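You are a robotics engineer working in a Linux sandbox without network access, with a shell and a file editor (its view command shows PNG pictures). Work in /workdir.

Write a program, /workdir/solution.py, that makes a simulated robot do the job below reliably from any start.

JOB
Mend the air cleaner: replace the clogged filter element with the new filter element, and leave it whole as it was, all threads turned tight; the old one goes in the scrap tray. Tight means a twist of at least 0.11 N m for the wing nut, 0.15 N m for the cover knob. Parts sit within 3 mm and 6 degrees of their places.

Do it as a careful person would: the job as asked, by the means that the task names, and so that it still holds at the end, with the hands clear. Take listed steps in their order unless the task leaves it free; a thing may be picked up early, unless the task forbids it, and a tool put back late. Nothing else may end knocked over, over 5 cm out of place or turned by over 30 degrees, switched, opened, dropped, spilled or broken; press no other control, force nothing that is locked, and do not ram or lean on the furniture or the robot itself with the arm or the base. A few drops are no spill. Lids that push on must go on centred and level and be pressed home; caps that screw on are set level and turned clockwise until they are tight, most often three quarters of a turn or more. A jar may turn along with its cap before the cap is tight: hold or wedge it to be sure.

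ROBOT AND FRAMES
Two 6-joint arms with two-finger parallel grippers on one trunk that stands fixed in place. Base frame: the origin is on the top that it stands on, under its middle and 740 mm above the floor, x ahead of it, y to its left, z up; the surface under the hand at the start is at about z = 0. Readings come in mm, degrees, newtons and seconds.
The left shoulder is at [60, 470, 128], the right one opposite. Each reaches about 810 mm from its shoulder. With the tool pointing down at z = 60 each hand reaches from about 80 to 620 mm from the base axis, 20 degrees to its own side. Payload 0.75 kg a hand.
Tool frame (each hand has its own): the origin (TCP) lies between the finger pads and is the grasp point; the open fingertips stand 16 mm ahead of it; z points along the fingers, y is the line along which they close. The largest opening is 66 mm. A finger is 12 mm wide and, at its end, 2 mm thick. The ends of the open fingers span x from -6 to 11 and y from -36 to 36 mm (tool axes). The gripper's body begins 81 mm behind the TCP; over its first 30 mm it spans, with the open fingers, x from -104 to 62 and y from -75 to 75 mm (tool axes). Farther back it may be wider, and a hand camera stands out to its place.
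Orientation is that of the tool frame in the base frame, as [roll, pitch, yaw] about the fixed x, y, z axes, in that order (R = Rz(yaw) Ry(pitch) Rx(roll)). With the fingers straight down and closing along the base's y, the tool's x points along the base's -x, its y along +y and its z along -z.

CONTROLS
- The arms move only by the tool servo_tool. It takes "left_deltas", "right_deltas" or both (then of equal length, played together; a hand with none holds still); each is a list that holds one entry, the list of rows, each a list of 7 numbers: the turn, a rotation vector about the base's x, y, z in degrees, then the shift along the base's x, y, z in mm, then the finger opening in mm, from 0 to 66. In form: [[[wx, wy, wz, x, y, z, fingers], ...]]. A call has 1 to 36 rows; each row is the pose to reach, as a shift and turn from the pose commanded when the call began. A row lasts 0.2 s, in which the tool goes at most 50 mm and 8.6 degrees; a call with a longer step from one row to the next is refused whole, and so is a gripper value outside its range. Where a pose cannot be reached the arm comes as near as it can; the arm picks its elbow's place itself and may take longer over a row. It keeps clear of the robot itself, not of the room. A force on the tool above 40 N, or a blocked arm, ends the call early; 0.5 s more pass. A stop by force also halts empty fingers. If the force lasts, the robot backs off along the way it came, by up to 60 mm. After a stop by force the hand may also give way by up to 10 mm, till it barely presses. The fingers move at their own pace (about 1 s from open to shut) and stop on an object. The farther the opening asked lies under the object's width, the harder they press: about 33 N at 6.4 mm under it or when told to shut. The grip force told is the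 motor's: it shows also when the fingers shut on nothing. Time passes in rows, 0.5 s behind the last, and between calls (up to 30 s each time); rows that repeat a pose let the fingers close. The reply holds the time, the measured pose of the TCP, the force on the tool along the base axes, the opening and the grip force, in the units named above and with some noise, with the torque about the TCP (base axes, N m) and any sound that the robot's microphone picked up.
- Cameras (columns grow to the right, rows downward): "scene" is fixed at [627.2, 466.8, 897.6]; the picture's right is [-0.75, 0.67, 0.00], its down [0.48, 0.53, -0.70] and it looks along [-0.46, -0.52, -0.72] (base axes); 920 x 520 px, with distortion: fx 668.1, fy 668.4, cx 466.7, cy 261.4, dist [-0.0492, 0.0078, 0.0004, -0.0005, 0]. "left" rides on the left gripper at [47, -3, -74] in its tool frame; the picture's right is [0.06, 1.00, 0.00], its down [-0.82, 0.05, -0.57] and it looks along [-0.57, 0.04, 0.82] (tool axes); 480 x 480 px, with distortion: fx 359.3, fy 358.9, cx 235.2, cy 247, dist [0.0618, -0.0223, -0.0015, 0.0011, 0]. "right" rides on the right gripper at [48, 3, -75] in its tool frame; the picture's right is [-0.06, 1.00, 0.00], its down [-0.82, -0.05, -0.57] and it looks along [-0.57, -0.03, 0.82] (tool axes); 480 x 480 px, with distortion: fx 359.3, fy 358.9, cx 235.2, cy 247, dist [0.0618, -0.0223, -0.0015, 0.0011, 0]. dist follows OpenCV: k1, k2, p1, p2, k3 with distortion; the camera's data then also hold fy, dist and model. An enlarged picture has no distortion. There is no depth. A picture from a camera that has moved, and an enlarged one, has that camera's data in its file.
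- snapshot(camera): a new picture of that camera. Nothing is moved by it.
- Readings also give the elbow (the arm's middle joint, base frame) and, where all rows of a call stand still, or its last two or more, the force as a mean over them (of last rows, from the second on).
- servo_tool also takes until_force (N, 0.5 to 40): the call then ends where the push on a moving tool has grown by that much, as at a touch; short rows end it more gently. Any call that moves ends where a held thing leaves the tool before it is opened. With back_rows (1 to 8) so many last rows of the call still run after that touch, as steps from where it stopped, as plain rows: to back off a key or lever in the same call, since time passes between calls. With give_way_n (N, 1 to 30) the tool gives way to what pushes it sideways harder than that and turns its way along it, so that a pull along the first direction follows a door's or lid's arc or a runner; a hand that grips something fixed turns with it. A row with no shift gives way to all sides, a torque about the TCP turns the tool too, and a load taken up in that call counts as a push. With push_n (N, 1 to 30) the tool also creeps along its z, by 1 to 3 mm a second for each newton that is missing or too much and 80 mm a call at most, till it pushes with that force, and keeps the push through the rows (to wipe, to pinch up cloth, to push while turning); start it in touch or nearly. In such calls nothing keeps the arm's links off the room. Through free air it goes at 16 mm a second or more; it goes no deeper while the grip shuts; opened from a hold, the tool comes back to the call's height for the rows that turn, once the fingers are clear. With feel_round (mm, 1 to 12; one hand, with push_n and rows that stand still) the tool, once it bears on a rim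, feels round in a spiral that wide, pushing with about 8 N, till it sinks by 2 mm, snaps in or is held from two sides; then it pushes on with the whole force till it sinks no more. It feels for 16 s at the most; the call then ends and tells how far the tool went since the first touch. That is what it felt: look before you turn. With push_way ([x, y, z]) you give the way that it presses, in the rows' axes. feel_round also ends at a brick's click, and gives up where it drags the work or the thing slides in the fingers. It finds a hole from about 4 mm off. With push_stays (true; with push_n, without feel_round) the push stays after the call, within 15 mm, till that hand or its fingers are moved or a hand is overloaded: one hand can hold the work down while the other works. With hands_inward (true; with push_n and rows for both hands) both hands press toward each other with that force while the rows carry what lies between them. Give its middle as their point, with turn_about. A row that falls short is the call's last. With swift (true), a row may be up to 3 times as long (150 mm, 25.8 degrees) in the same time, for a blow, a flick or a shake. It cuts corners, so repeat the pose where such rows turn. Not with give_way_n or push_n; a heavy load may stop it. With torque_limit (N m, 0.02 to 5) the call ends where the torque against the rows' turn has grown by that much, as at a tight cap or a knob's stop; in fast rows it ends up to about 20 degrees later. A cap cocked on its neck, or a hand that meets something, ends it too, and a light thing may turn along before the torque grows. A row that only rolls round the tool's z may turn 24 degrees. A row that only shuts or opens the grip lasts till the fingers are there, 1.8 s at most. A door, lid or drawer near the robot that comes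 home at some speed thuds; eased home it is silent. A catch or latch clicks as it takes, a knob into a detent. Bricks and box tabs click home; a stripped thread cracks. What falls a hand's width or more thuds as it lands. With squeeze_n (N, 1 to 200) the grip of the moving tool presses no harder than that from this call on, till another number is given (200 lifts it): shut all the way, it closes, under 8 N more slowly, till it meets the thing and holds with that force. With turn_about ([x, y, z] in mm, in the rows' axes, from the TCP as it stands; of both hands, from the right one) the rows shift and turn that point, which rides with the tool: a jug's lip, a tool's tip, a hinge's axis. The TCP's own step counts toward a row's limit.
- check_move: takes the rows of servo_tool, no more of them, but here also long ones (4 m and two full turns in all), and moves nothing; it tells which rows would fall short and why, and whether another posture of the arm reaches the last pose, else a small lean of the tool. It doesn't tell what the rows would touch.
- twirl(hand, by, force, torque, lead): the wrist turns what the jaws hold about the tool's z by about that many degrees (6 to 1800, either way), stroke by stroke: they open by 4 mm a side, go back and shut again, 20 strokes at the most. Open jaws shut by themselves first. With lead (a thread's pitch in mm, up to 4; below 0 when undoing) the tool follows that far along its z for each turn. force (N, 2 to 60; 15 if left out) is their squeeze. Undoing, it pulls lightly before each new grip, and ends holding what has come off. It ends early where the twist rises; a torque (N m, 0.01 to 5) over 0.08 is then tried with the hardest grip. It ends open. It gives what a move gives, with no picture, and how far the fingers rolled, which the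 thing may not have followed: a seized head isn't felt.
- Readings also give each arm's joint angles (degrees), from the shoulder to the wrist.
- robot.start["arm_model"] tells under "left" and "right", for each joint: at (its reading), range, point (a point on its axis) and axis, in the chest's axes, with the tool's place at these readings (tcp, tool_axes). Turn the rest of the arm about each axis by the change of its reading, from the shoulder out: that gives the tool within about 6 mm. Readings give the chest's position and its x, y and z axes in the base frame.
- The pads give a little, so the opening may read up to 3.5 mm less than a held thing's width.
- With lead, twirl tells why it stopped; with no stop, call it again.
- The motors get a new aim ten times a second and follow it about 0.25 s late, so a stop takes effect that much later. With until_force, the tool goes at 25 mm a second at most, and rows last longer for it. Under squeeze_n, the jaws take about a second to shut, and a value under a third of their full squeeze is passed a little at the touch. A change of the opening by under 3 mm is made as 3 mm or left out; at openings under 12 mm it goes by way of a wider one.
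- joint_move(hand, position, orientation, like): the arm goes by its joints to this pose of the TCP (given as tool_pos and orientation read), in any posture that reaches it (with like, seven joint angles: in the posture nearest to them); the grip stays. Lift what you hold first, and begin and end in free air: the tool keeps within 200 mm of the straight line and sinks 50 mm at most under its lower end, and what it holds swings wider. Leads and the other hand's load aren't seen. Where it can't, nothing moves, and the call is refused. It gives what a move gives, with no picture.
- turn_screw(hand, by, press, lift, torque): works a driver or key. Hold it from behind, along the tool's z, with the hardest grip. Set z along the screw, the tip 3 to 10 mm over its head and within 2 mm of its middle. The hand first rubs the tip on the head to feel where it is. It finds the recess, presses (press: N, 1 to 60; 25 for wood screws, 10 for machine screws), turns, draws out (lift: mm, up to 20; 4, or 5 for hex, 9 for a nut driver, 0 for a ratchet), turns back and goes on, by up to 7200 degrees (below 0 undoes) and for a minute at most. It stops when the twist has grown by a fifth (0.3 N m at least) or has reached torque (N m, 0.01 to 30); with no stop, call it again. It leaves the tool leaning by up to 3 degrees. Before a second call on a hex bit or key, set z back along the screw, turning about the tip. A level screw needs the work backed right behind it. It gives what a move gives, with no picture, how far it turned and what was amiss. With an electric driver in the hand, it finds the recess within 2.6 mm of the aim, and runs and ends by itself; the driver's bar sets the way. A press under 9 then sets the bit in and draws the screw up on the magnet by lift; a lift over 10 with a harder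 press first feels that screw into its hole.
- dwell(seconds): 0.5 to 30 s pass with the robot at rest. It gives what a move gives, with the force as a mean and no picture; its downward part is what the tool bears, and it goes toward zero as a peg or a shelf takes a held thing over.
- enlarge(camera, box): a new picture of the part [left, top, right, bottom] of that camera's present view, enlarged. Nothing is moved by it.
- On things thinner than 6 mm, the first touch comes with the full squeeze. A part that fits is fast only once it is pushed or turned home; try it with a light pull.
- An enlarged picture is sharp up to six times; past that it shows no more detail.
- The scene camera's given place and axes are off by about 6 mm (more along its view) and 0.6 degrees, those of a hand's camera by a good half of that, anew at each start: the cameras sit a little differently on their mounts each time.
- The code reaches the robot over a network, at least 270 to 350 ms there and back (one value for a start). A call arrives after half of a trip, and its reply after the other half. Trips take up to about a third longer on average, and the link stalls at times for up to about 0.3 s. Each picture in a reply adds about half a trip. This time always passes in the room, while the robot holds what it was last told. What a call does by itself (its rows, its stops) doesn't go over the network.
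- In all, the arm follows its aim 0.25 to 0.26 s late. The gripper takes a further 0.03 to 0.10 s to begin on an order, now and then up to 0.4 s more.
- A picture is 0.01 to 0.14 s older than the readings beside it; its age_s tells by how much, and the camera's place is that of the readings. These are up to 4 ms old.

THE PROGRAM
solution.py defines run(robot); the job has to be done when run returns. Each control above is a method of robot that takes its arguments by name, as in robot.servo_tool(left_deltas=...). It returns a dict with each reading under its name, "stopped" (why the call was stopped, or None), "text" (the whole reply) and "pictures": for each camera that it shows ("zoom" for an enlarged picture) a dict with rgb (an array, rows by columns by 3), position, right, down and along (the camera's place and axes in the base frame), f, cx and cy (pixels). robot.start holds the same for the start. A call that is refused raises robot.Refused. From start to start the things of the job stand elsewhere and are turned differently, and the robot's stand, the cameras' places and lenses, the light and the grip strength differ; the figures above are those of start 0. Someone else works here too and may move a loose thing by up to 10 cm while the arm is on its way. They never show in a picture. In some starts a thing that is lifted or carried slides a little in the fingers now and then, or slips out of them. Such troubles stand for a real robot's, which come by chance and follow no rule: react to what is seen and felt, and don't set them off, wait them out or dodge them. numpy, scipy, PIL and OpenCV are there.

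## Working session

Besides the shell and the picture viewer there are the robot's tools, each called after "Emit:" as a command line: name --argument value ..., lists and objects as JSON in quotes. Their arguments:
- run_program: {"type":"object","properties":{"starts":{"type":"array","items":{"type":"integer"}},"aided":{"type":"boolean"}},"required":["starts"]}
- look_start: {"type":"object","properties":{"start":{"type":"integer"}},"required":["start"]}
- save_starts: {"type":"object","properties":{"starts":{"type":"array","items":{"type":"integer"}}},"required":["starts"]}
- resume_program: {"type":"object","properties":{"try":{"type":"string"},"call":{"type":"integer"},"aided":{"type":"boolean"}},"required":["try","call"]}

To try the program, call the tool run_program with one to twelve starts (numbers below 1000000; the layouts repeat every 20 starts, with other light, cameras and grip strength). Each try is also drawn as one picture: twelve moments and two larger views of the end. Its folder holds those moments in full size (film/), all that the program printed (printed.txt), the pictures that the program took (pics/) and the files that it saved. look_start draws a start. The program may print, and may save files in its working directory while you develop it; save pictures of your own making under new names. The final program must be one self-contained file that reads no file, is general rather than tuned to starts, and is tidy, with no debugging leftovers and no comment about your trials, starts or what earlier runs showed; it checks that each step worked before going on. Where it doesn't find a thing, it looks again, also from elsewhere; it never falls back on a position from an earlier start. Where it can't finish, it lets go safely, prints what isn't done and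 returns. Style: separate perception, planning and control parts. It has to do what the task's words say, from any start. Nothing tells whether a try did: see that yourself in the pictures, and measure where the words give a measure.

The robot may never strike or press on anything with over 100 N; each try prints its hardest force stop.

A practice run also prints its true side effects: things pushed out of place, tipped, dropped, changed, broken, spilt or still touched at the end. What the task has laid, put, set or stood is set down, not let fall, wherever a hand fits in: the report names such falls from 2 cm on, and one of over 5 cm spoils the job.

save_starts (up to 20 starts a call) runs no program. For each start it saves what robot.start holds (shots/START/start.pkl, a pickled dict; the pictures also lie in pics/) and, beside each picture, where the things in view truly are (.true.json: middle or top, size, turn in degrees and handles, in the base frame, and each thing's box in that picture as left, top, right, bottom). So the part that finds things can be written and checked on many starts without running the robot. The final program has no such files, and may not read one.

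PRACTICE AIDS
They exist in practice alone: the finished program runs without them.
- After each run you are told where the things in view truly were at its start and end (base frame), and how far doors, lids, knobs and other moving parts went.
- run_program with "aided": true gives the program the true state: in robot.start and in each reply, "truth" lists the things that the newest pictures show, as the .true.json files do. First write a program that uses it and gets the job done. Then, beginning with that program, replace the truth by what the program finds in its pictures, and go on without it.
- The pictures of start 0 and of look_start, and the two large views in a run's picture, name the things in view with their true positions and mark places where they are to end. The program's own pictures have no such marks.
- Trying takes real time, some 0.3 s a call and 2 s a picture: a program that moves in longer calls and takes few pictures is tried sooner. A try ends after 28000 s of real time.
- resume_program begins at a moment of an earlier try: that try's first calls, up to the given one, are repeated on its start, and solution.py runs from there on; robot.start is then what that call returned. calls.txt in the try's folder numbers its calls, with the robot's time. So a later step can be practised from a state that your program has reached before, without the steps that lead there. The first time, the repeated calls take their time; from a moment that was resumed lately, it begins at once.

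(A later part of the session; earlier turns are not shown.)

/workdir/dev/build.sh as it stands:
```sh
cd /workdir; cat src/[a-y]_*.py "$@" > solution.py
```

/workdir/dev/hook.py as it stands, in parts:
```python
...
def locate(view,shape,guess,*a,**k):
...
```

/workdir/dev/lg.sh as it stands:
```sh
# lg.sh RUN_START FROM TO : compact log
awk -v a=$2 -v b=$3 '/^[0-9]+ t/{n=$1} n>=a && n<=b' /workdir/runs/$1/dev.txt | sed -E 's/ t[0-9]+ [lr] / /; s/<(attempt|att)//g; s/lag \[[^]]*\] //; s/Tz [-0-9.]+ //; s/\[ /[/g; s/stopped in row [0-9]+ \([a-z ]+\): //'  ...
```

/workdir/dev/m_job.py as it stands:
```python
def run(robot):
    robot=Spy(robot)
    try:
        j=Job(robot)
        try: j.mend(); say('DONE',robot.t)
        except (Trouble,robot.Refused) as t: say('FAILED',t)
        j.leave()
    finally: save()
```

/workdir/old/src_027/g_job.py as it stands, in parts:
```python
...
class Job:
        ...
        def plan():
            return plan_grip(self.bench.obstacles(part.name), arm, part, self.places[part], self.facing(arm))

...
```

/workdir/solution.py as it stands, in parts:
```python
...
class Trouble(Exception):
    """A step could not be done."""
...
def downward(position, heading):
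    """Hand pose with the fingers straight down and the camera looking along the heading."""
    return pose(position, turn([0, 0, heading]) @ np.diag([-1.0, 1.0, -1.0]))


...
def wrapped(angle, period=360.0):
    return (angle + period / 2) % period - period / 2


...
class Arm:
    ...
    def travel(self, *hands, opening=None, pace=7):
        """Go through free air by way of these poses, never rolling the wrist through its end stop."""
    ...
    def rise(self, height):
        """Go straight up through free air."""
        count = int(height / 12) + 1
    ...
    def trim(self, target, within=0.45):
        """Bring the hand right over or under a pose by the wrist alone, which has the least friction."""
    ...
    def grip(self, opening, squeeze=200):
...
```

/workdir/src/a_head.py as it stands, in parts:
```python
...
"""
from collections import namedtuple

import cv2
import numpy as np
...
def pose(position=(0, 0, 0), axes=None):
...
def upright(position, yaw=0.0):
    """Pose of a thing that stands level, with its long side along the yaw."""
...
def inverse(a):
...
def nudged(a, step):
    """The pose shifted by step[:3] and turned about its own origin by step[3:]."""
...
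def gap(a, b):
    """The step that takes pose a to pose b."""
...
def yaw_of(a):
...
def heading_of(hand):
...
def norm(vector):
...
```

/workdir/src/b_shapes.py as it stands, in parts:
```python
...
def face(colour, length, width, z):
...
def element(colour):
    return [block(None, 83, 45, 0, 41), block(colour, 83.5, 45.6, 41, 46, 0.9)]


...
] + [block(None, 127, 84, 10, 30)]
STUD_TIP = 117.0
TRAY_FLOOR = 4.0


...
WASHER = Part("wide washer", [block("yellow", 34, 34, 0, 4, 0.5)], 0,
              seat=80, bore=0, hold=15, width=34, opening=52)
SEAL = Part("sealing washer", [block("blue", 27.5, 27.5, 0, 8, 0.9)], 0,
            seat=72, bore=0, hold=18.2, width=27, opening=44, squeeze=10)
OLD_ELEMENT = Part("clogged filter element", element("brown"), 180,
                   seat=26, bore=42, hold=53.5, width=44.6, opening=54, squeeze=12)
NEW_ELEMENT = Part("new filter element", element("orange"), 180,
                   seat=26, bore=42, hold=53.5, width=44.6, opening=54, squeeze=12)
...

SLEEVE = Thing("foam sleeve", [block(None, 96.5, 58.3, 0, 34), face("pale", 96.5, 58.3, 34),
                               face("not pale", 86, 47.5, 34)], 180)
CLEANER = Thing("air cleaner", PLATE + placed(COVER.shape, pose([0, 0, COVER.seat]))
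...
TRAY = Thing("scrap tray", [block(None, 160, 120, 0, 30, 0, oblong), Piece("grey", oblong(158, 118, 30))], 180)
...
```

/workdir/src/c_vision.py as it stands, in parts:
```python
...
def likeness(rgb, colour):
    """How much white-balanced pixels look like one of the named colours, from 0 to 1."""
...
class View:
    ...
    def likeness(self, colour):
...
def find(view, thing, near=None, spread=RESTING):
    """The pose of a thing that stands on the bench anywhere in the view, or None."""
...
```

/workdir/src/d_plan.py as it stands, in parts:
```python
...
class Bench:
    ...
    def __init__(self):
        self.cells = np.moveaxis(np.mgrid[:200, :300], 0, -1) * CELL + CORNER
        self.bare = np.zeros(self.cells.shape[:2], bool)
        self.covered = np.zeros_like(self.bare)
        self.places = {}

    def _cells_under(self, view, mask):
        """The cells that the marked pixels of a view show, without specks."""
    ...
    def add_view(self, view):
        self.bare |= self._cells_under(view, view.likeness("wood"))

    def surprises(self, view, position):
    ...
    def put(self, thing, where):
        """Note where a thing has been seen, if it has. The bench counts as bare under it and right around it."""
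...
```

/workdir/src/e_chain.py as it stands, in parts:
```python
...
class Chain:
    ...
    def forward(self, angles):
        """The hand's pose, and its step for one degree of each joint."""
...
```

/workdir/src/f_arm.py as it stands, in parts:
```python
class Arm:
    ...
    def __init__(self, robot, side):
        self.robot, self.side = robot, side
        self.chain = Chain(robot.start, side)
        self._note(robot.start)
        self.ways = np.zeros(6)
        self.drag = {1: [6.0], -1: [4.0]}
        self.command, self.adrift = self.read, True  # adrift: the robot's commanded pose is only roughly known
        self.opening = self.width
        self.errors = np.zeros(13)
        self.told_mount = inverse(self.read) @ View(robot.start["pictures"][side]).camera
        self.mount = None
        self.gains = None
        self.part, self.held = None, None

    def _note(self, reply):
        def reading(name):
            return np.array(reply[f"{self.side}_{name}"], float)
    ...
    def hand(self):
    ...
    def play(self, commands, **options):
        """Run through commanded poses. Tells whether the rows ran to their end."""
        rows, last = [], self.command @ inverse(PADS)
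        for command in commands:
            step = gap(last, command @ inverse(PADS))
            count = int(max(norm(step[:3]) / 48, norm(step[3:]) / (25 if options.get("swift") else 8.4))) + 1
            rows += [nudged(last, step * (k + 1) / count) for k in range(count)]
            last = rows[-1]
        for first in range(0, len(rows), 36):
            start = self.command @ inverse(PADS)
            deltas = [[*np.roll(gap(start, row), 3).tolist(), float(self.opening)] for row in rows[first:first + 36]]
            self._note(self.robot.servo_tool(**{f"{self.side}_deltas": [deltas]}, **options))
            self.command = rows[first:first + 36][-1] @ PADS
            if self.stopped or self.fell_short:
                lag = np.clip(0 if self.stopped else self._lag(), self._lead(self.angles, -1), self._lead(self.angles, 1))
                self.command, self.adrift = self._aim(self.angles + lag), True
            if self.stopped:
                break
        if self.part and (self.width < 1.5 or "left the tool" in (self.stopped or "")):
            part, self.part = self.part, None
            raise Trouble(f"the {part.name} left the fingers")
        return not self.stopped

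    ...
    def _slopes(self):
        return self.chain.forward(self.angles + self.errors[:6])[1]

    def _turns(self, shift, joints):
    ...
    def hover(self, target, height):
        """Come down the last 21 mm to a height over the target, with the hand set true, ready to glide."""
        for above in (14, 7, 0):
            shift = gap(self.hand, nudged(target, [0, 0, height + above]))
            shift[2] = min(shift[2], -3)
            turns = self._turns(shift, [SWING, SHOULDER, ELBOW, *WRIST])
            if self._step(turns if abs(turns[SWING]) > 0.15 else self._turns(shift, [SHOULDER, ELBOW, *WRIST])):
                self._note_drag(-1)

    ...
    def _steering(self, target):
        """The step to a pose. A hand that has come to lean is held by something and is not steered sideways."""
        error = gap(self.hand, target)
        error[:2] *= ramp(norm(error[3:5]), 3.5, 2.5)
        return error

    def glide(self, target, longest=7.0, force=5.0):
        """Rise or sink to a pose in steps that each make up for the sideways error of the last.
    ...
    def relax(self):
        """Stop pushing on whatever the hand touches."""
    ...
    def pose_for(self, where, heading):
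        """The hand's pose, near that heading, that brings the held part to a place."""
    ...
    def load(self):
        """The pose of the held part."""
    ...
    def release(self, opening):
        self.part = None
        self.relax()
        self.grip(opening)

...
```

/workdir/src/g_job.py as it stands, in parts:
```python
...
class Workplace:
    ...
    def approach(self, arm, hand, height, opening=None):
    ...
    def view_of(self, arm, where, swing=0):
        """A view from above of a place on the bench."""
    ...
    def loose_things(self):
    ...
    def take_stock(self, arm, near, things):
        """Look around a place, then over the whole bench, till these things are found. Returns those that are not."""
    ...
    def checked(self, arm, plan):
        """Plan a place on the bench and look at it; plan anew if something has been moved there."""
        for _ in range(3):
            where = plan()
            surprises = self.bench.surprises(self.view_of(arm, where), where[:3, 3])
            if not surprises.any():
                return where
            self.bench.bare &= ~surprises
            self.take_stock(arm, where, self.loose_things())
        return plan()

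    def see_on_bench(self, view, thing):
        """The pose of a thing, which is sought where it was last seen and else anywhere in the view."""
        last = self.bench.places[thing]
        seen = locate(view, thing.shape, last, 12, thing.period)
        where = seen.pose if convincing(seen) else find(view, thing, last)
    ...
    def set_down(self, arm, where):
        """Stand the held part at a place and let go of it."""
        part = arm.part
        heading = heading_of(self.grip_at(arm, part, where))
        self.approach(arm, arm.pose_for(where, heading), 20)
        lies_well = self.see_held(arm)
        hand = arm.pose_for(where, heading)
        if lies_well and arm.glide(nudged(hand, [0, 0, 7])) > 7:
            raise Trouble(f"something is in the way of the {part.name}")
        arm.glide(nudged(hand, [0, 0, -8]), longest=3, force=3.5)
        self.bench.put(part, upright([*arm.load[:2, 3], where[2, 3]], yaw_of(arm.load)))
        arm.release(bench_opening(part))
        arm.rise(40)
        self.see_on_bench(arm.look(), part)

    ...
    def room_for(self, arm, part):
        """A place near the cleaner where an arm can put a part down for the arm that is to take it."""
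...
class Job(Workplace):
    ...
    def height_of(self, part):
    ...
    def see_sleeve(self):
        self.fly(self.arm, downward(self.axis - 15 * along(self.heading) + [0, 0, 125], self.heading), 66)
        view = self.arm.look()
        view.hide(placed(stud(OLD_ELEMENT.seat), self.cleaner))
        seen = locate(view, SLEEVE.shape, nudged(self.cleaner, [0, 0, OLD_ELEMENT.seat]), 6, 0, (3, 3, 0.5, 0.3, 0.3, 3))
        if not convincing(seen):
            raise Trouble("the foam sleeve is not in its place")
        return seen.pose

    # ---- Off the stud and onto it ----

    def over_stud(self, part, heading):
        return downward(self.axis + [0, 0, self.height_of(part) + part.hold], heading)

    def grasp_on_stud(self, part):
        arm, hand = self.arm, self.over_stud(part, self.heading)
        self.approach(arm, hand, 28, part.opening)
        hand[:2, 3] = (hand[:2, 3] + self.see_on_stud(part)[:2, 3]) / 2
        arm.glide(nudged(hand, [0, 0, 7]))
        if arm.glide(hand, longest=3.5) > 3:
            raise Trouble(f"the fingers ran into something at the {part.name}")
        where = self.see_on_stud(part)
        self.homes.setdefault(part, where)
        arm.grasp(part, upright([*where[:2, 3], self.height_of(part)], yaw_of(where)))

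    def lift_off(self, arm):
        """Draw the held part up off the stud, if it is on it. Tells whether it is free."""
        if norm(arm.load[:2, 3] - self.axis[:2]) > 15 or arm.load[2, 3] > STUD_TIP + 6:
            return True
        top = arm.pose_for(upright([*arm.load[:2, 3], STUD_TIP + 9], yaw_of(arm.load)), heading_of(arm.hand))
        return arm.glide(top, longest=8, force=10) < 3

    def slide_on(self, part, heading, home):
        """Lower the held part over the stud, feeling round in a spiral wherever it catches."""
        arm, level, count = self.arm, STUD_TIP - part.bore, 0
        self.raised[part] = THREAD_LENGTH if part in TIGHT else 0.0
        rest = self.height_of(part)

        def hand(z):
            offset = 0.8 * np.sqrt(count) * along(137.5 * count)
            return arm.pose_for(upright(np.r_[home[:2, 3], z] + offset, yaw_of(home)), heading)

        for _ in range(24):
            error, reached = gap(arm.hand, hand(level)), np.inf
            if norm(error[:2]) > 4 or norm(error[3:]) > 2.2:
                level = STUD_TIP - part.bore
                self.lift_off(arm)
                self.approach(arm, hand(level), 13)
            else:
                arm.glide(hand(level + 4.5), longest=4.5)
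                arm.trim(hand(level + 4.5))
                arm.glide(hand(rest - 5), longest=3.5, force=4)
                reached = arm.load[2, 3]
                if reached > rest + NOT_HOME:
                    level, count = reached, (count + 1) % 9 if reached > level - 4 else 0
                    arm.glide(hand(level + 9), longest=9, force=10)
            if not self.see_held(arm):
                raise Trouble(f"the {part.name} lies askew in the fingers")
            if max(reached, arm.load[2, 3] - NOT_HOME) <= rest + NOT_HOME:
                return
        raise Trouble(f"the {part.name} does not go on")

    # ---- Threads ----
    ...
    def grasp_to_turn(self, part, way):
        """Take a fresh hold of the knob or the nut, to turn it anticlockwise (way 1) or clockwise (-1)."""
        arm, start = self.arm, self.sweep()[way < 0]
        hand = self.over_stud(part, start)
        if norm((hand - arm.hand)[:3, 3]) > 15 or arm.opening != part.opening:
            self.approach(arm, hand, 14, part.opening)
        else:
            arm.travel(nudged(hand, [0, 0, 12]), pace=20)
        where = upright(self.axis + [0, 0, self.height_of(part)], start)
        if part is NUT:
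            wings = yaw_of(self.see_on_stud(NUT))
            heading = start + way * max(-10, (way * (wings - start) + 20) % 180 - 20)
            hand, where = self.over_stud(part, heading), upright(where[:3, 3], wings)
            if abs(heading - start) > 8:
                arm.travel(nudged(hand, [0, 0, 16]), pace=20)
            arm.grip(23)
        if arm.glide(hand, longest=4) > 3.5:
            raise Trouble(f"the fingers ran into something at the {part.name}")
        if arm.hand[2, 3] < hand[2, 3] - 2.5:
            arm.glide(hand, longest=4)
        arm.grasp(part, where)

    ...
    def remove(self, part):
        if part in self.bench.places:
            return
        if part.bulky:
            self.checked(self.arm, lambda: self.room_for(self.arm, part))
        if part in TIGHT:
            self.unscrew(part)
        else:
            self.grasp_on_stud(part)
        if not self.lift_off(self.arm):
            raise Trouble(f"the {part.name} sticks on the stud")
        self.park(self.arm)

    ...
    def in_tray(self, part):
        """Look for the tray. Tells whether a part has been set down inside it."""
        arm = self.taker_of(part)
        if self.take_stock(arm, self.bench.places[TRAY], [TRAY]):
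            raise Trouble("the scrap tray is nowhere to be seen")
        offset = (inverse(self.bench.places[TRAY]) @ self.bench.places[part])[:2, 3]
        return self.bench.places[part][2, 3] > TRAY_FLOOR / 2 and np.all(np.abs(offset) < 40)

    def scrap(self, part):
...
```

```bash
cd /workdir && for r in 033_start8 033_start3 033_start0; do echo == $r; awk '/=== STEP remove clogged/{f=1} /=== STEP install new/{f=0} f' runs/$r/dev.txt | grep -E 'grasp|lift_off' | sed -E 's/ t[0-9]+ [lr] / /; s/<(attempt|att)//g; s/Tz [-0-9.]+ //; s/\[ /[/g' | cut -c1-140 | tail -n 22; done
```

```text
== 033_start8
515 hover<approach<grasp_on_stud [233.8 76.4 120.9] h-90 tl0.1 lag [-0.2 -0.2 -0.2] F [1 -1 4] w 53.9  
516 hover<approach<grasp_on_stud [232.7 77.3 114.2] h-90 tl0.1 lag [0.1 -0.6 0. ] F [1 -2 4] w 53.9  
517 hover<approach<grasp_on_stud [232.8 77.5 106.6] h-90 tl0.1 lag [0.3 -0.7 0.1] F [0 -2 4] w 53.9  
519 glide<grasp_on_stud<remove [233.4 77.7 97.7] h-90 tl0.7 lag [-0.3 0. -0.7] F [0 1 3] w 53.9  
520 glide<grasp_on_stud<remove [233.8 76.3 92.7] h-90 tl0.2 lag [-0. -0.2 -0.2] F [0 -2 4] w 53.9  
521 glide<grasp_on_stud<remove [232.9 76.9 86.1] h-90 tl0.3 lag [-0. -0.3 -0.1] F [2 -1 5] w 53.9  
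522 glide<grasp_on_stud<remove [232.3 76.2 81.9] h-90 tl0.2 lag [-0.1 -0.2 -0.1] F [-1 -1 4] w 53.9  
523 glide<grasp_on_stud<remove [232.7 75.8 79.1] h-90 tl0.3 lag [-0.3 0. -0.3] F [0 -1 3] w 53.9  
525 grip<grasp<grasp_on_stud [233.1 76.4 77.3] h-90 tl0.5 lag [-0.5 0. -0.3] F [-3 3 2] w 44.9  
526 glide<lift_off<remove [233.7 77.5 84. ] h-89 tl0.6 lag [-1.8 -0.9 0.3] F [1 -3 -8] w 44.9  
527 glide<lift_off<remove [233.2 77.7 92.1] h-90 tl0.6 lag [-1.8 -0.8 -0.1] F [1 -1 -6] w 44.9  
528 glide<lift_off<remove [233. 77.6 100. ] h-90 tl0.5 lag [-1.6 -1.1 0.3] F [2 -2 -7] w 44.9  
529 glide<lift_off<remove [233.2 77.7 108.8] h-90 tl0.5 lag [-1.8 -0.8 -0.2] F [0 -1 -7] w 44.9  
530 glide<lift_off<remove [233.1 77.4 115.8] h-90 tl0.5 lag [-1.8 -0.8 0.1] F [2 -2 -6] w 44.9  
531 glide<lift_off<remove [233.2 77.4 123.3] h-89 tl0.5 lag [-1.8 -0.8 -0.1] F [1 -2 -6] w 44.9  
532 glide<lift_off<remove [233. 77.6 131.3] h-90 tl0.4 lag [-1.7 -0.9 0. ] F [1 -2 -7] w 44.9  
533 glide<lift_off<remove [233.3 76.8 139.2] h-89 tl0.4 lag [-1.7 -0.9 0.2] F [1 -2 -6] w 44.9  
534 glide<lift_off<remove [232.4 77.5 146.6] h-90 tl0.5 lag [-1.9 -0.7 -0.3] F [0 -2 -7] w 44.9  
535 glide<lift_off<remove [232.4 78.9 154.6] h-89 tl0.5 lag [-1.5 -1.2 0. ] F [0 -2 -6] w 44.9  
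536 glide<lift_off<remove [233.1 77.4 163.3] h-90 tl0.4 lag [-1.5 -1.2 0.3] F [1 -2 -7] w 44.9  
537 glide<lift_off<remove [233. 77.7 171.2] h-90 tl0.4 lag [-1.6 -1.2 0.2] F [1 -2 -6] w 44.9  
538 glide<lift_off<remove [233. 78. 178.] h-89 tl0.5 lag [-1.5 -1.2 0.2] F [1 -2 -6] w 44.9  
== 033_start3
600 hover<approach<grasp_on_stud [173.8 20.4 106.2] h-89 tl0.4 lag [-0.4 -0. -0.3] F [-1 3 2] w 54.0  
602 glide<grasp_on_stud<remove [174.7 21.5 99. ] h-89 tl0.0 lag [-0.2 -0.3 0.1] F [1 0 3] w 54.0  
603 glide<grasp_on_stud<remove [174.2 21.2 93.3] h-89 tl0.2 lag [-0.2 0.1 -0.4] F [2 -1 3] w 54.0  
604 glide<grasp_on_stud<remove [174.1 20.5 86.9] h-89 tl0.2 lag [-0.4 0.3 -0.4] F [0 -1 4] w 54.0  
605 glide<grasp_on_stud<remove [174. 20.6 84.3] h-89 tl0.2 lag [-0.4 0.3 -0.4] F [0 0 4] w 54.0  
606 glide<grasp_on_stud<remove [173.6 21.5 81.5] h-89 tl0.3 lag [-0.4 0.1 -0.4] F [0 1 4] w 54.0  
607 glide<grasp_on_stud<remove [173.7 21.9 78.8] h-90 tl0.2 lag [-0.2 -0.4 -0. ] F [-1 0 5] w 54.0  
609 grip<grasp<grasp_on_stud [175. 22.1 77.4] h-89 tl0.4 lag [-0.4 -0.2 -0.1] F [-1 4 3] w 44.9  
610 glide<lift_off<remove [174.9 22.7 83.8] h-89 tl0.3 lag [-2. -0.8 0.2] F [2 -4 -6] w 44.9  
611 glide<lift_off<remove [175.1 22.2 90.5] h-89 tl0.3 lag [-2.1 -0.8 0.3] F [1 -3 -7] w 44.9  
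612 glide<lift_off<remove [175. 22.8 98.5] h-90 tl0.3 lag [-2. -0.9 0.2] F [0 -4 -7] w 44.9  
613 glide<lift_off<remove [174.7 22.7 106. ] h-90 tl0.2 lag [-1.9 -1. 0.3] F [0 -3 -5] w 44.9  
614 glide<lift_off<remove [175. 22.8 113.4] h-90 tl0.3 lag [-1.9 -1. 0.2] F [1 -3 -6] w 44.9  
615 glide<lift_off<remove [175. 22.7 120.4] h-89 tl0.3 lag [-1.9 -0.9 0.2] F [1 -4 -7] w 44.9  
616 glide<lift_off<remove [175. 23.1 128.2] h-89 tl0.3 lag [-1.8 -0.9 0. ] F [0 -3 -6] w 44.9  
617 glide<lift_off<remove [175. 22. 135.7] h-90 tl0.3 lag [-2.1 -0.6 -0.1] F [1 -2 -6] w 44.9  
618 glide<lift_off<remove [174.5 22.1 143.4] h-89 tl0.5 lag [-1.9 -0.7 0.1] F [0 -4 -6] w 44.9  
619 glide<lift_off<remove [176.2 22.2 150.4] h-89 tl0.3 lag [-2.1 -0.5 -0.1] F [0 -3 -6] w 44.9  
620 glide<lift_off<remove [175.1 20.9 157.9] h-89 tl0.7 lag [-2.2 -0.3 0. ] F [0 -4 -7] w 44.9  
621 glide<lift_off<remove [174.8 21.7 164.9] h-89 tl0.7 lag [-2.2 -0.5 0. ] F [1 -2 -6] w 44.9  
622 glide<lift_off<remove [174.7 22. 171.6] h-89 tl0.7 lag [-2. -0.7 0.2] F [0 -3 -7] w 44.9  
623 glide<lift_off<remove [176.2 22.2 177.2] h-89 tl0.5 lag [-2. -0.7 0.2] F [1 -2 -6] w 44.9  
== 033_start0
488 hover<approach<grasp_on_stud [169.7 -76.6 121.2] h90 tl0.2 lag [0. -0.1 -0.4] F [1 0 4] w 54.0  
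489 hover<approach<grasp_on_stud [169.3 -76.4 114.4] h90 tl0.2 lag [-0. -0.1 -0.4] F [0 1 4] w 54.0  
490 hover<approach<grasp_on_stud [168.8 -76.7 107.8] h91 tl0.2 lag [0.1 -0.2 -0.4] F [0 1 4] w 54.0  
492 glide<grasp_on_stud<remove [169.5 -77. 99.5] h90 tl0.2 lag [-0. -0.2 -0.3] F [0 0 5] w 54.0  
493 glide<grasp_on_stud<remove [169.6 -77. 93.3] h90 tl0.2 lag [-0. -0.1 -0.3] F [0 1 5] w 54.0  
494 glide<grasp_on_stud<remove [169.3 -77.3 86.1] h90 tl0.3 lag [-0.1 -0.2 -0.3] F [0 1 3] w 54.0  
495 glide<grasp_on_stud<remove [169.7 -76.4 82.5] h90 tl0.2 lag [-0.1 -0.1 -0.3] F [0 1 4] w 54.0  
496 glide<grasp_on_stud<remove [169.7 -76.8 79.2] h90 tl0.3 lag [-0.2 -0. -0.4] F [0 1 4] w 54.0  
498 grip<grasp<grasp_on_stud [169.7 -76.6 78.6] h91 tl0.2 lag [-0.3 -0.1 -0.2] F [-1 -6 4] w 44.9  
499 glide<lift_off<remove [169.9 -77.4 85.8] h90 tl0.3 lag [-1.8 -0.7 -0. ] F [1 2 -7] w 44.9  
500 glide<lift_off<remove [169.3 -77.2 95.2] h90 tl0.1 lag [-1.4 -0.9 0.1] F [1 5 -5] w 44.9  
501 glide<lift_off<remove [169.9 -77.6 103.2] h91 tl0.2 lag [-1.7 -0.8 -0.1] F [0 2 -6] w 44.9  
502 glide<lift_off<remove [169.9 -76.8 110.2] h91 tl0.1 lag [-1.8 -0.7 0.1] F [1 1 -8] w 44.9  
503 glide<lift_off<remove [169.8 -77.5 117.9] h90 tl0.3 lag [-1.7 -0.7 -0.1] F [1 3 -7] w 44.9  
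504 glide<lift_off<remove [168.8 -76.7 126.1] h91 tl0.5 lag [-1.7 -0.6 -0.1] F [0 2 -6] w 44.9  
505 glide<lift_off<remove [171.2 -77.7 134. ] h90 tl0.1 lag [-1.5 -0.9 0.2] F [2 3 -7] w 44.9  
506 glide<lift_off<remove [169.9 -77.3 141.5] h91 tl0.3 lag [-1.6 -1. 0.3] F [1 2 -7] w 44.9  
507 glide<lift_off<remove [170. -77.4 149.1] h91 tl0.3 lag [-1.6 -1. 0.2] F [0 4 -6] w 44.9  
508 glide<lift_off<remove [169.1 -76.5 157. ] h90 tl0.5 lag [-1.7 -0.9 0.2] F [1 4 -6] w 44.9  
509 glide<lift_off<remove [169.9 -77.7 164.7] h91 tl0.3 lag [-1.6 -0.8 -0. ] F [2 6 -4] w 44.9  
510 glide<lift_off<remove [170.1 -77.1 172.2] h91 tl0.3 lag [-1.5 -0.9 0.3] F [0 2 -6] w 44.9  
511 glide<lift_off<remove [169.2 -77.2 178.2] h90 tl0.5 lag [-1.6 -1. 0.3] F [1 3 -5] w 44.9  
```

```bash
cd /workdir && mkdir -p old && cp -r src old/src_033 && python - <<'EOF'
import re
def sub(path, old, new, count=1):
    s=open(path).read()
    assert s.count(old)>=1, (path, old)
    if count==1: assert s.count(old)==1, (path, old, s.count(old))
    open(path,'w').write(s.replace(old,new))
# shapes
sub('src/b_shapes.py','block(colour, 83.5, 45.6, 41, 46, 0.9)','block(colour, 83, 45, 41, 46, 0.9)')
sub('src/b_shapes.py','''[block(None, 96.5, 58.3, 0, 34), face("pale", 96.5, 58.3, 34),
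                               face("not pale", 86, 47.5, 34)], 180)''','''[block(None, 96, 58, 0, 34), face("pale", 96, 58, 34), face("not pale", 85, 47, 34)], 180)''')
sub('src/b_shapes.py','width=44.6, opening=54, squeeze=12)','width=44.6, opening=54)',0)
# bench
sub('src/d_plan.py','''        self.covered = np.zeros_like(self.bare)
''','''        self.covered, self.blocked = np.zeros_like(self.bare), np.zeros_like(self.bare)
''')
sub('src/d_plan.py','''        self.bare |= self._cells_under(view, view.likeness("wood"))
''','''        self.bare |= self._cells_under(view, view.likeness("wood")) & ~self.blocked

    def block(self, cells):
        self.blocked |= cells
        self.bare &= ~cells
''')
# arm
sub('src/f_arm.py','self.opening = self.width\n','self.opening = min(self.width, 66.0)\n')
sub('src/f_arm.py','''        self.part, self.held = None, None

''','''        self.part, self.held = None, None
        self.nose = 0.0  # how far ahead of the hand lies the point that is steered

''')
sub('src/f_arm.py','''        return self.chain.forward(self.angles + self.errors[:6])[1]
''','''        hand, slopes = self.chain.forward(self.angles + self.errors[:6])
        slopes[:3] += np.radians(np.cross(slopes[3:].T, self.nose * hand[:3, 2])).T
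        return slopes

    def _gap_to(self, target):
        nose = pose([0, 0, self.nose])
        return gap(self.hand @ nose, target @ nose)
''')
sub('src/f_arm.py','shift = gap(self.hand, nudged(target, [0, 0, height + above]))','shift = self._gap_to(nudged(target, [0, 0, height + above]))')
sub('src/f_arm.py','''        error = gap(self.hand, target)
        error[:2] *=''','''        error = self._gap_to(target)
        error[:2] *=''')
sub('src/f_arm.py','''        self.part = None
        self.relax()''','''        self.part, self.nose = None, 0.0
        self.relax()''')
sub('src/f_arm.py','''            part, self.part = self.part, None
''','''            part, self.part, self.nose = self.part, None, 0.0
''')
# job
sub('src/g_job.py','''            where = plan()
            surprises = self.bench.surprises(self.view_of(arm, where), where[:3, 3])
            if not surprises.any():
                return where
            self.bench.bare &= ~surprises
            self.take_stock(arm, where, self.loose_things())
        return plan()
''','''            where = plan()
            view = self.view_of(arm, where)
            if not self.bench.surprises(view, where[:3, 3]).any():
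                return where
            for thing in self.loose_things():
                last = self.bench.places[thing]
                seen = find(view, thing, last)
                if seen is not None and 5 < norm((seen - last)[:2, 3]) < 130:
                    self.bench.put(thing, seen)
            self.bench.block(self.bench.surprises(view, where[:3, 3]))
        return plan()
''')
sub('src/g_job.py','''        part = arm.part
        self.set_down(arm, self.checked(arm, lambda: self.room_for(arm, part)))
''','''        plan = partial(self.room_for, arm, arm.part)
        self.set_down(arm, plan() if arm.part.bulky else self.checked(arm, plan))
''')
sub('src/g_job.py','self.checked(self.arm, lambda: self.room_for(self.arm, part))','self.checked(self.arm, partial(self.room_for, self.arm, part))')
sub('src/a_head.py','from collections import namedtuple\n','from collections import namedtuple\nfrom functools import partial\n')
sub('src/g_job.py','''        top = arm.pose_for(upright([*arm.load[:2, 3], STUD_TIP + 9], yaw_of(arm.load)), heading_of(arm.hand))
        return arm.glide(top, longest=8, force=10) < 3
''','''        inward = np.clip(self.axis[:2] - arm.load[:2, 3], -1, 1)
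        return arm.glide(nudged(arm.hand, [*inward, STUD_TIP + 9 - arm.load[2, 3]]), longest=8, force=10) < 3
''')
sub('src/g_job.py','heading = start + way * max(-10, (way * (wings - start) + 20) % 180 - 20)','heading = start + way * np.clip((way * (wings - start) + 35) % 180 - 35, -10, 120)')
sub('src/g_job.py','''        offset = (inverse(self.bench.places[TRAY]) @ self.bench.places[part])[:2, 3]
        return self.bench.places[part][2, 3] > TRAY_FLOOR / 2 and np.all(np.abs(offset) < 40)
''','''        return np.all(np.abs((inverse(self.bench.places[TRAY]) @ self.bench.places[part])[:2, 3]) < 40)
''')
EOF
grep -n "slide_on" -A32 src/g_job.py | sed -n 1,5p; grep -n "homes" src/g_job.py
```

```text
335:    def slide_on(self, part, heading, home):
336-        """Lower the held part over the stud, feeling round in a spiral wherever it catches."""
337-        arm, level, count = self.arm, STUD_TIP - part.bore, 0
338-        self.raised[part] = THREAD_LENGTH if part in TIGHT else 0.0
339-        rest = self.height_of(part)
262:        self.homes = {}  # where each part showed on the stud, seen from the hand that was about to take it
325:        self.homes.setdefault(part, where)
413:            if part not in self.homes and self.raised[part] > 2.5:
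414:                self.homes[part] = self.see_on_stud(part)
467:            home = self.homes.get(part, self.cleaner)
469:                home = upright(self.homes[OLD_ELEMENT][:3, 3], yaw_of(self.see_sleeve()))
```

```bash
cd /workdir && for r in runs/03[0-3]_start*; do echo "== $r $(grep -m1 -oE 'hover<approach<grasp_on_stud.* h-?[0-9]+' $r/dev.txt | grep -oE 'h-?[0-9]+$')"; grep -E 'SEE .* (sight_on_stud<see_on_stud|see_sleeve)' $r/dev.txt | grep -vE 'wing nut|knob' | sed -E 's/sight_on_stud<see_on_stud//; s/c[0-9.]+ s[0-9.]+ v[0-9.]+ \[[^]]*\]//' | awk 'NR%2==0 || /sleeve/' | cut -c1-140 | head -n 5; done 2>/dev/null | head -n 90
```

```text
== runs/030_start0 h90
SEE cover   moved [ 0.3 -0.3 -0.6 0. 0. 0.6] ERR [ 0.3 -0.3 -0.6] yaw 0.6 tilt 0.0/0
SEE wide washer   moved [ 0.5 -1.2 -0.6 -0.2 -0.1 0.6] ERR [ 0.5 -1.2 -0.6] yaw 0.0 tilt 0.2/0
SEE sealing washer   moved [-0.4 -1.4 -0.6 0.1 0. 0.5] ERR [ 0.6 -1.4 -0.6] yaw 0.0 tilt 0.1/0
SEE clogged filter element   moved [ 0.6 -1. -1.9 0.4 -0. -0.1] ERR [ 0.6 -1.1 -1.9] yaw -0.1 tilt 0.4/0
SEE clogged filter element   moved [ 1.1 -0.3 -1.8 0.3 -0. -0.6] ERR [ 0. -1.4 -1.8] yaw 0.4 tilt 0.3/0
== runs/030_start13 h-90
SEE cover   moved [-1. 0.2 -1. 0.2 0.3 -0.3] ERR [-0.8 0. -1. ] yaw -0.3 tilt 0.3/0
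== runs/030_start2 h90
SEE cover   moved [ 0.2 1.3 -1. -0.1 -0.3 0. ] ERR [-0. 1.4 -1. ] yaw 0.0 tilt 0.3/0
SEE wide washer   moved [-0.6 -0.4 -0. -0.1 0.1 -0.3] ERR [-0.6 -0.4 -0. ] yaw 0.0 tilt 0.1/0
SEE sealing washer   moved [ 0.3 -0.5 -0.1 0.1 0. 0.1] ERR [-0.7 -0.5 -0.1] yaw 0.0 tilt 0.1/0
SEE clogged filter element   moved [-0.4 -0.4 -1.6 0.6 -0. 0.1] ERR [-0.4 -0.6 -1.6] yaw 0.1 tilt 0.6/0
SEE foam sleeve see_sleeve<install  moved [-0.4 0.2 -0.8 -0. -0. 0. ] ERR [-0.4 0.2 -0.8] yaw 0.0 tilt 0.0/0
== runs/030_start6 h-89
SEE cover   moved [ 0.6 1.3 0.4 0.2 -0.3 0.3] ERR [0.3 1.2 0.4] yaw 0.3 tilt 0.4/0
SEE wide washer   moved [-0.5 1.5 -0.5 0.1 0. 0.6] ERR [ 0.5 1.5 -0.5] yaw 0.0 tilt 0.1/0
SEE sealing washer   moved [-0.5 1.8 0.1 -0.1 0.1 0.3] ERR [0.5 1.8 0.1] yaw 0.0 tilt 0.1/0
SEE clogged filter element   moved [ 0.7 1.3 -1.6 -0.2 0. 0. ] ERR [-0.2 1.4 -1.6] yaw 0.0 tilt 0.2/0
SEE foam sleeve see_sleeve<install  moved [ 0.3 1.3 -0.9 0.2 0. 0.3] ERR [ 0.3 1.3 -0.9] yaw 0.3 tilt 0.2/0
== runs/031_start0 
== runs/031_start13 
== runs/031_start22 
== runs/032_start0 
== runs/032_start13 
== runs/032_start6 
== runs/033_start0 h90
SEE cover   moved [ 0.8 -0.2 -0.6 -0. -0.1 0.4] ERR [ 0.8 -0.2 -0.6] yaw 0.4 tilt 0.1/0
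SEE wide washer   moved [ 0.4 -0.8 -0.8 -0.1 -0.1 0.6] ERR [ 0.4 -0.8 -0.8] yaw 0.0 tilt 0.1/0
SEE sealing washer   moved [-0.1 -0.8 -0.7 0.1 0. -0.5] ERR [ 0.9 -0.8 -0.7] yaw 0.0 tilt 0.1/0
SEE clogged filter element   moved [ 0.6 -0.3 -1.8 0.4 -0. -0. ] ERR [ 0.6 -0.5 -1.8] yaw -0.0 tilt 0.4/0
SEE foam sleeve see_sleeve<install  moved [ 0.1 -0.4 -0.9 -0.1 -0. -0. ] ERR [ 0.1 -0.4 -0.9] yaw -0.0 tilt 0.1/0
== runs/033_start13 h-90
SEE cover   moved [-0.7 -0.1 -0.1 0.1 -0. 0.6] ERR [-0.7 -0.1 -0.1] yaw 0.6 tilt 0.1/0
SEE wide washer   moved [-0.3 1.1 0.4 0.2 0.1 0.3] ERR [-0.3 1.1 0.4] yaw 0.0 tilt 0.2/0
SEE sealing washer   moved [-0.2 1.5 0.3 -0.1 -0. 0.1] ERR [-0.2 1.5 0.3] yaw 0.0 tilt 0.1/0
SEE clogged filter element   moved [-1.6 0.8 -1.1 -0.4 -0. -0.2] ERR [-0.6 0.9 -1.1] yaw -0.2 tilt 0.4/0
SEE foam sleeve see_sleeve<install  moved [-0.3 0.5 -0.3 0.1 0. -0.1] ERR [-0.3 0.5 -0.3] yaw -0.1 tilt 0.1/0
== runs/033_start14 h90
SEE cover   moved [ 0.7 1.2 -1.8 -0.1 -0.1 0.1] ERR [ 0.7 1.3 -1.8] yaw 0.1 tilt 0.1/0
SEE wide washer   moved [ 0.7 -0.7 -0.9 -0.1 -0.1 -0.1] ERR [ 0.7 -0.7 -0.9] yaw 0.0 tilt 0.2/0
SEE sealing washer   moved [-0.2 -1.1 -0.8 0.2 0. 0.4] ERR [ 0.8 -1.1 -0.8] yaw 0.0 tilt 0.2/0
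SEE clogged filter element   moved [ 0.5 -0.4 -2.2 0.7 0.1 -0.2] ERR [ 0.5 -0.6 -2.2] yaw -0.2 tilt 0.7/0
SEE foam sleeve see_sleeve<install  moved [ 0.2 -0.1 -1.1 -0.1 -0. -0.1] ERR [ 0.2 -0.1 -1.1] yaw -0.1 tilt 0.1/0
== runs/033_start2 h90
SEE cover   moved [-0.2 1.1 -1. 0. -0.3 -0.1] ERR [-0.4 1.1 -1. ] yaw -0.1 tilt 0.3/0
SEE wide washer   moved [-0.7 -0.7 -0.1 -0.1 -0.1 0.4] ERR [-0.7 -0.7 -0.1] yaw 0.0 tilt 0.1/0
SEE sealing washer   moved [-0.2 -1.2 -0.2 0.1 0. 0.8] ERR [-1.2 -1.2 -0.2] yaw 0.0 tilt 0.1/0
SEE clogged filter element   moved [-0.8 -0.8 -1.1 0.5 0. 0.2] ERR [-0.8 -1. -1.1] yaw 0.2 tilt 0.5/0
SEE foam sleeve see_sleeve<install  moved [-0. -2.1 -0.8 -0.1 0. 0. ] ERR [-1. -0. -0.8] yaw 0.0 tilt 0.1/0
== runs/033_start3 h-90
SEE cover   moved [-0.4 0.2 0.3 -0. 0.2 0.8] ERR [-0.3 0.2 0.3] yaw 0.8 tilt 0.2/0
SEE wide washer   moved [-0.1 1.7 0.9 0.1 -0. -0.1] ERR [-0. 1.7 0.9] yaw 0.0 tilt 0.2/0
SEE sealing washer   moved [-1.1 1.6 0.7 -0.1 0. -0.4] ERR [-0.1 2.6 0.7] yaw 0.0 tilt 0.1/0
SEE clogged filter element   moved [-1.4 2. -0.4 -0.6 0.1 -0.3] ERR [-0.4 2.3 -0.4] yaw -0.3 tilt 0.6/0
SEE foam sleeve see_sleeve<install  moved [-0.5 0.8 -0.1 0. 0. -0.1] ERR [-0.4 0.8 -0.1] yaw -0.1 tilt 0.0/0
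== runs/033_start5 
== runs/033_start7 
== runs/033_start8 h-90
SEE cover   moved [-0.4 -0.3 0.1 -0. 0. 1. ] ERR [-0.4 -0.2 0.1] yaw 1.0 tilt 0.0/0
SEE wide washer   moved [-0.3 0.8 -0. 0.1 -0. 0.9] ERR [-0.3 0.8 -0. ] yaw 0.0 tilt 0.1/0
SEE sealing washer   moved [-1.6 1. -0.1 -0.2 0. -0.4] ERR [-0.6 1. -0.1] yaw 0.0 tilt 0.2/0
SEE clogged filter element   moved [-0.6 0.7 -1.2 -0.3 0.1 -0. ] ERR [-0.6 0.8 -1.2] yaw -0.0 tilt 0.3/0
SEE foam sleeve see_sleeve<install  moved [-0.7 2.6 -0.8 0.2 0. 0.6] ERR [-0.7 0.6 -0.8] yaw -0.4 tilt 0.2/0
```

```bash
cd /workdir && python - <<'EOF'
def sub(path, old, new, count=1):
    s=open(path).read()
    assert s.count(old)>=1, (path, old)
    if count==1: assert s.count(old)==1, (path, old, s.count(old))
    open(path,'w').write(s.replace(old,new))
sub('src/g_job.py','''            raise Trouble("the foam sleeve is not in its place")
        return seen.pose
''','''            raise Trouble("the foam sleeve is not in its place")
        return seen.pose

    def centre_sleeve(self):
        """Slide the loose sleeve to the middle if it is off. Returns the place for the element that goes into it."""
        arm, z = self.arm, SLEEVE_TOP + 4
        middle = np.mean([self.homes.get(part, self.cleaner)[:2, 3] for part in (WASHER, SEAL, OLD_ELEMENT)], axis=0)
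        for allowed in (1.2, 1.2, 1.5, 2.0, 2.5):
            sleeve = self.see_sleeve()
            offset, skew = sleeve[:2, 3] - middle, wrapped(yaw_of(sleeve) - self.heading, 180)
            if norm(offset) < allowed and abs(skew) < 2.5:
                return upright([*(middle + 0.8 * offset), 0], yaw_of(sleeve))
            start, end = downward([*sleeve[:2, 3], z], self.heading + skew), downward([*middle, z], self.heading)
            self.approach(arm, start, 20, 66)
            if arm.glide(start, longest=5) > 3:
                raise Trouble("the fingers ran into something at the foam sleeve")
            arm.trim(start)
            arm.grip(54)
            arm.travel(end)
            arm.trim(end)
            arm.grip(66)
            arm.rise(40)
        raise Trouble("the foam sleeve does not stay in the middle")
''')
sub('src/g_job.py','''            home = self.homes.get(part, self.cleaner)
            if part is NEW_ELEMENT:
                home = upright(self.homes[OLD_ELEMENT][:3, 3], yaw_of(self.see_sleeve()))
''','''            home = self.centre_sleeve() if part is NEW_ELEMENT else self.homes.get(part, self.cleaner)
''')
sub('src/g_job.py','''        rest = self.height_of(part)

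        def hand(z):''','''        rest, snags = self.height_of(part), 0
        arm.nose = part.hold if part is NEW_ELEMENT else 0.0

        def hand(z):''')
sub('src/g_job.py','''                    arm.glide(hand(level + 9), longest=9, force=10)
''','''                    snags += part is NEW_ELEMENT and level < SLEEVE_TOP + 5
                    arm.glide(hand(level + 9), longest=9, force=10)
''')
sub('src/g_job.py','''                return
        raise Trouble(f"the {part.name} does not go on")''','''                return
            if snags == 3:
                break
        raise Trouble(f"the {part.name} does not go on")''')
sub('src/b_shapes.py','STUD_TIP = 117.0\n','STUD_TIP = 117.0\nSLEEVE_TOP = 60.0\n')
sub('src/g_job.py','''locate(view, SLEEVE.shape, nudged(self.cleaner, [0, 0, OLD_ELEMENT.seat]), 6, 0, (3, 3, 0.5, 0.3, 0.3, 3))''','''locate(view, SLEEVE.shape, nudged(self.cleaner, [0, 0, OLD_ELEMENT.seat]), 14, 0, (3, 3, 0.5, 0.3, 0.3, 5))''')
EOF
sh dev/build.sh dev/hook.py dev/m_job.py; python -c "import ast;ast.parse(open('solution.py').read())"
```

```text
(no output)
```

Emit:
run_program --starts '[3,8,5,7,2,1]' --aided true

```text
start 3: the program ran to its end; ended at 1909 s after 1305 calls; force stops 0; side effects: none; picture: runs/034_start3/film.png
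truly, at the start (base frame, mm): new filter element middle [213.0, 212.0, 23.0], turned -123.0 degrees; air cleaner cover middle [180.0, 20.0, 68.0], turned -90.0 degrees; cover knob middle [180.0, 20.0, 121.0], turned -90.0 degrees; scrap top [300.0, -250.0, 4.0], turned -90.0 degrees; scrap tray middle [300.0, -250.0, 15.0], turned -90.0 degrees; leaflet middle [503.0, 149.0, 133.0], turned -108.0 degrees
truly, at the end (base frame, mm): air cleaner cover middle [179.0, 20.0, 68.0], turned -90.0 degrees; cover knob middle [180.0, 20.0, 121.0], turned -99.0 degrees; clogged filter element middle [301.0, -249.0, 27.0], turned -91.0 degrees; scrap top [300.0, -250.0, 4.0], turned -90.0 degrees; scrap tray middle [300.0, -250.0, 15.0], turned -90.0 degrees; leaflet middle [503.0, 149.0, 133.0], turned -108.0 degrees

start 8: the program ran to its end; ended at 1687 s after 1175 calls; force stops 0; side effects: none; picture: runs/034_start8/film.png
truly, at the start (base frame, mm): new filter element middle [313.0, 246.0, 23.0], turned 17.0 degrees; air cleaner cover middle [230.0, 70.0, 68.0], turned -90.0 degrees; cover knob middle [230.0, 70.0, 121.0], turned -90.0 degrees; scrap top [350.0, -200.0, 4.0], turned -90.0 degrees; scrap tray middle [350.0, -200.0, 15.0], turned -90.0 degrees; leaflet middle [563.0, 10.0, 133.0], turned -92.0 degrees
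truly, at the end (base frame, mm): air cleaner cover middle [229.0, 70.0, 68.0], turned -91.0 degrees; cover knob middle [230.0, 70.0, 121.0], turned -77.0 degrees; clogged filter element middle [349.0, -198.0, 27.0], turned -90.0 degrees; scrap top [350.0, -200.0, 4.0], turned -90.0 degrees; scrap tray middle [350.0, -200.0, 15.0], turned -90.0 degrees

start 5: the program ran to its end; ended at 124 s after 72 calls; force stops 0; side effects: none; picture: runs/034_start5/film.png
truly, at the start (base frame, mm): new filter element middle [307.0, -102.0, 23.0], turned -172.0 degrees; air cleaner cover middle [170.0, -20.0, 68.0], turned 90.0 degrees; cover knob middle [170.0, -20.0, 121.0], turned 90.0 degrees; scrap top [50.0, 250.0, 4.0], turned 90.0 degrees; scrap tray middle [50.0, 250.0, 15.0], turned 90.0 degrees
truly, at the end (base frame, mm): new filter element middle [307.0, -102.0, 23.0], turned -172.0 degrees; air cleaner cover middle [170.0, -20.0, 68.0], turned 90.0 degrees; cover knob middle [170.0, -20.0, 121.0], turned 90.0 degrees; scrap top [50.0, 250.0, 4.0], turned 90.0 degrees; scrap tray middle [50.0, 250.0, 15.0], turned 90.0 degrees

start 7: the program ran to its end; ended at 1567 s after 1063 calls; force stops 0; side effects: none; picture: runs/034_start7/film.png
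truly, at the start (base frame, mm): new filter element middle [370.0, 182.0, 23.0], turned -126.0 degrees; air cleaner cover middle [230.0, 70.0, 68.0], turned -90.0 degrees; cover knob middle [230.0, 70.0, 121.0], turned -90.0 degrees; scrap top [350.0, -200.0, 4.0], turned -90.0 degrees; scrap tray middle [350.0, -200.0, 15.0], turned -90.0 degrees; leaflet middle [627.0, 146.0, 133.0], turned -88.0 degrees
truly, at the end (base frame, mm): air cleaner cover middle [229.0, 70.0, 68.0], turned -90.0 degrees; cover knob middle [230.0, 70.0, 121.0], turned -97.0 degrees; clogged filter element middle [349.0, -200.0, 27.0], turned -90.0 degrees; scrap top [350.0, -200.0, 4.0], turned -90.0 degrees; scrap tray middle [350.0, -200.0, 15.0], turned -90.0 degrees

start 2: the program ran to its end; ended at 1659 s after 1230 calls; force stops 0; side effects: none; picture: runs/034_start2/film.png
truly, at the start (base frame, mm): new filter element middle [55.0, -270.0, 23.0], turned -132.0 degrees; air cleaner cover middle [120.0, -120.0, 68.0], turned 90.0 degrees; cover knob middle [120.0, -120.0, 121.0], turned 90.0 degrees; scrap top [0.0, 150.0, 4.0], turned 90.0 degrees
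truly, at the end (base frame, mm): air cleaner cover middle [120.0, -119.0, 68.0], turned 90.0 degrees; cover knob middle [120.0, -120.0, 121.0], turned -103.0 degrees; clogged filter element middle [-2.0, 151.0, 27.0], turned 89.0 degrees; scrap top [0.0, 150.0, 4.0], turned 90.0 degrees; scrap tray middle [0.0, 150.0, 15.0], turned 90.0 degrees

start 1: the program ran to its end; ended at 1871 s after 1356 calls; force stops 0; side effects: none; picture: runs/034_start1/film.png
truly, at the start (base frame, mm): new filter element middle [119.0, -272.0, 23.0], turned 6.0 degrees; air cleaner cover middle [220.0, -120.0, 68.0], turned 90.0 degrees; cover knob middle [220.0, -120.0, 121.0], turned 90.0 degrees; scrap top [100.0, 150.0, 4.0], turned 90.0 degrees
truly, at the end (base frame, mm): air cleaner cover middle [220.0, -119.0, 68.0], turned 90.0 degrees; cover knob middle [220.0, -120.0, 121.0], turned -122.0 degrees; clogged filter element middle [102.0, 151.0, 27.0], turned 90.0 degrees; scrap top [100.0, 150.0, 4.0], turned 90.0 degrees; scrap tray middle [100.0, 150.0, 15.0], turned 90.0 degrees
```

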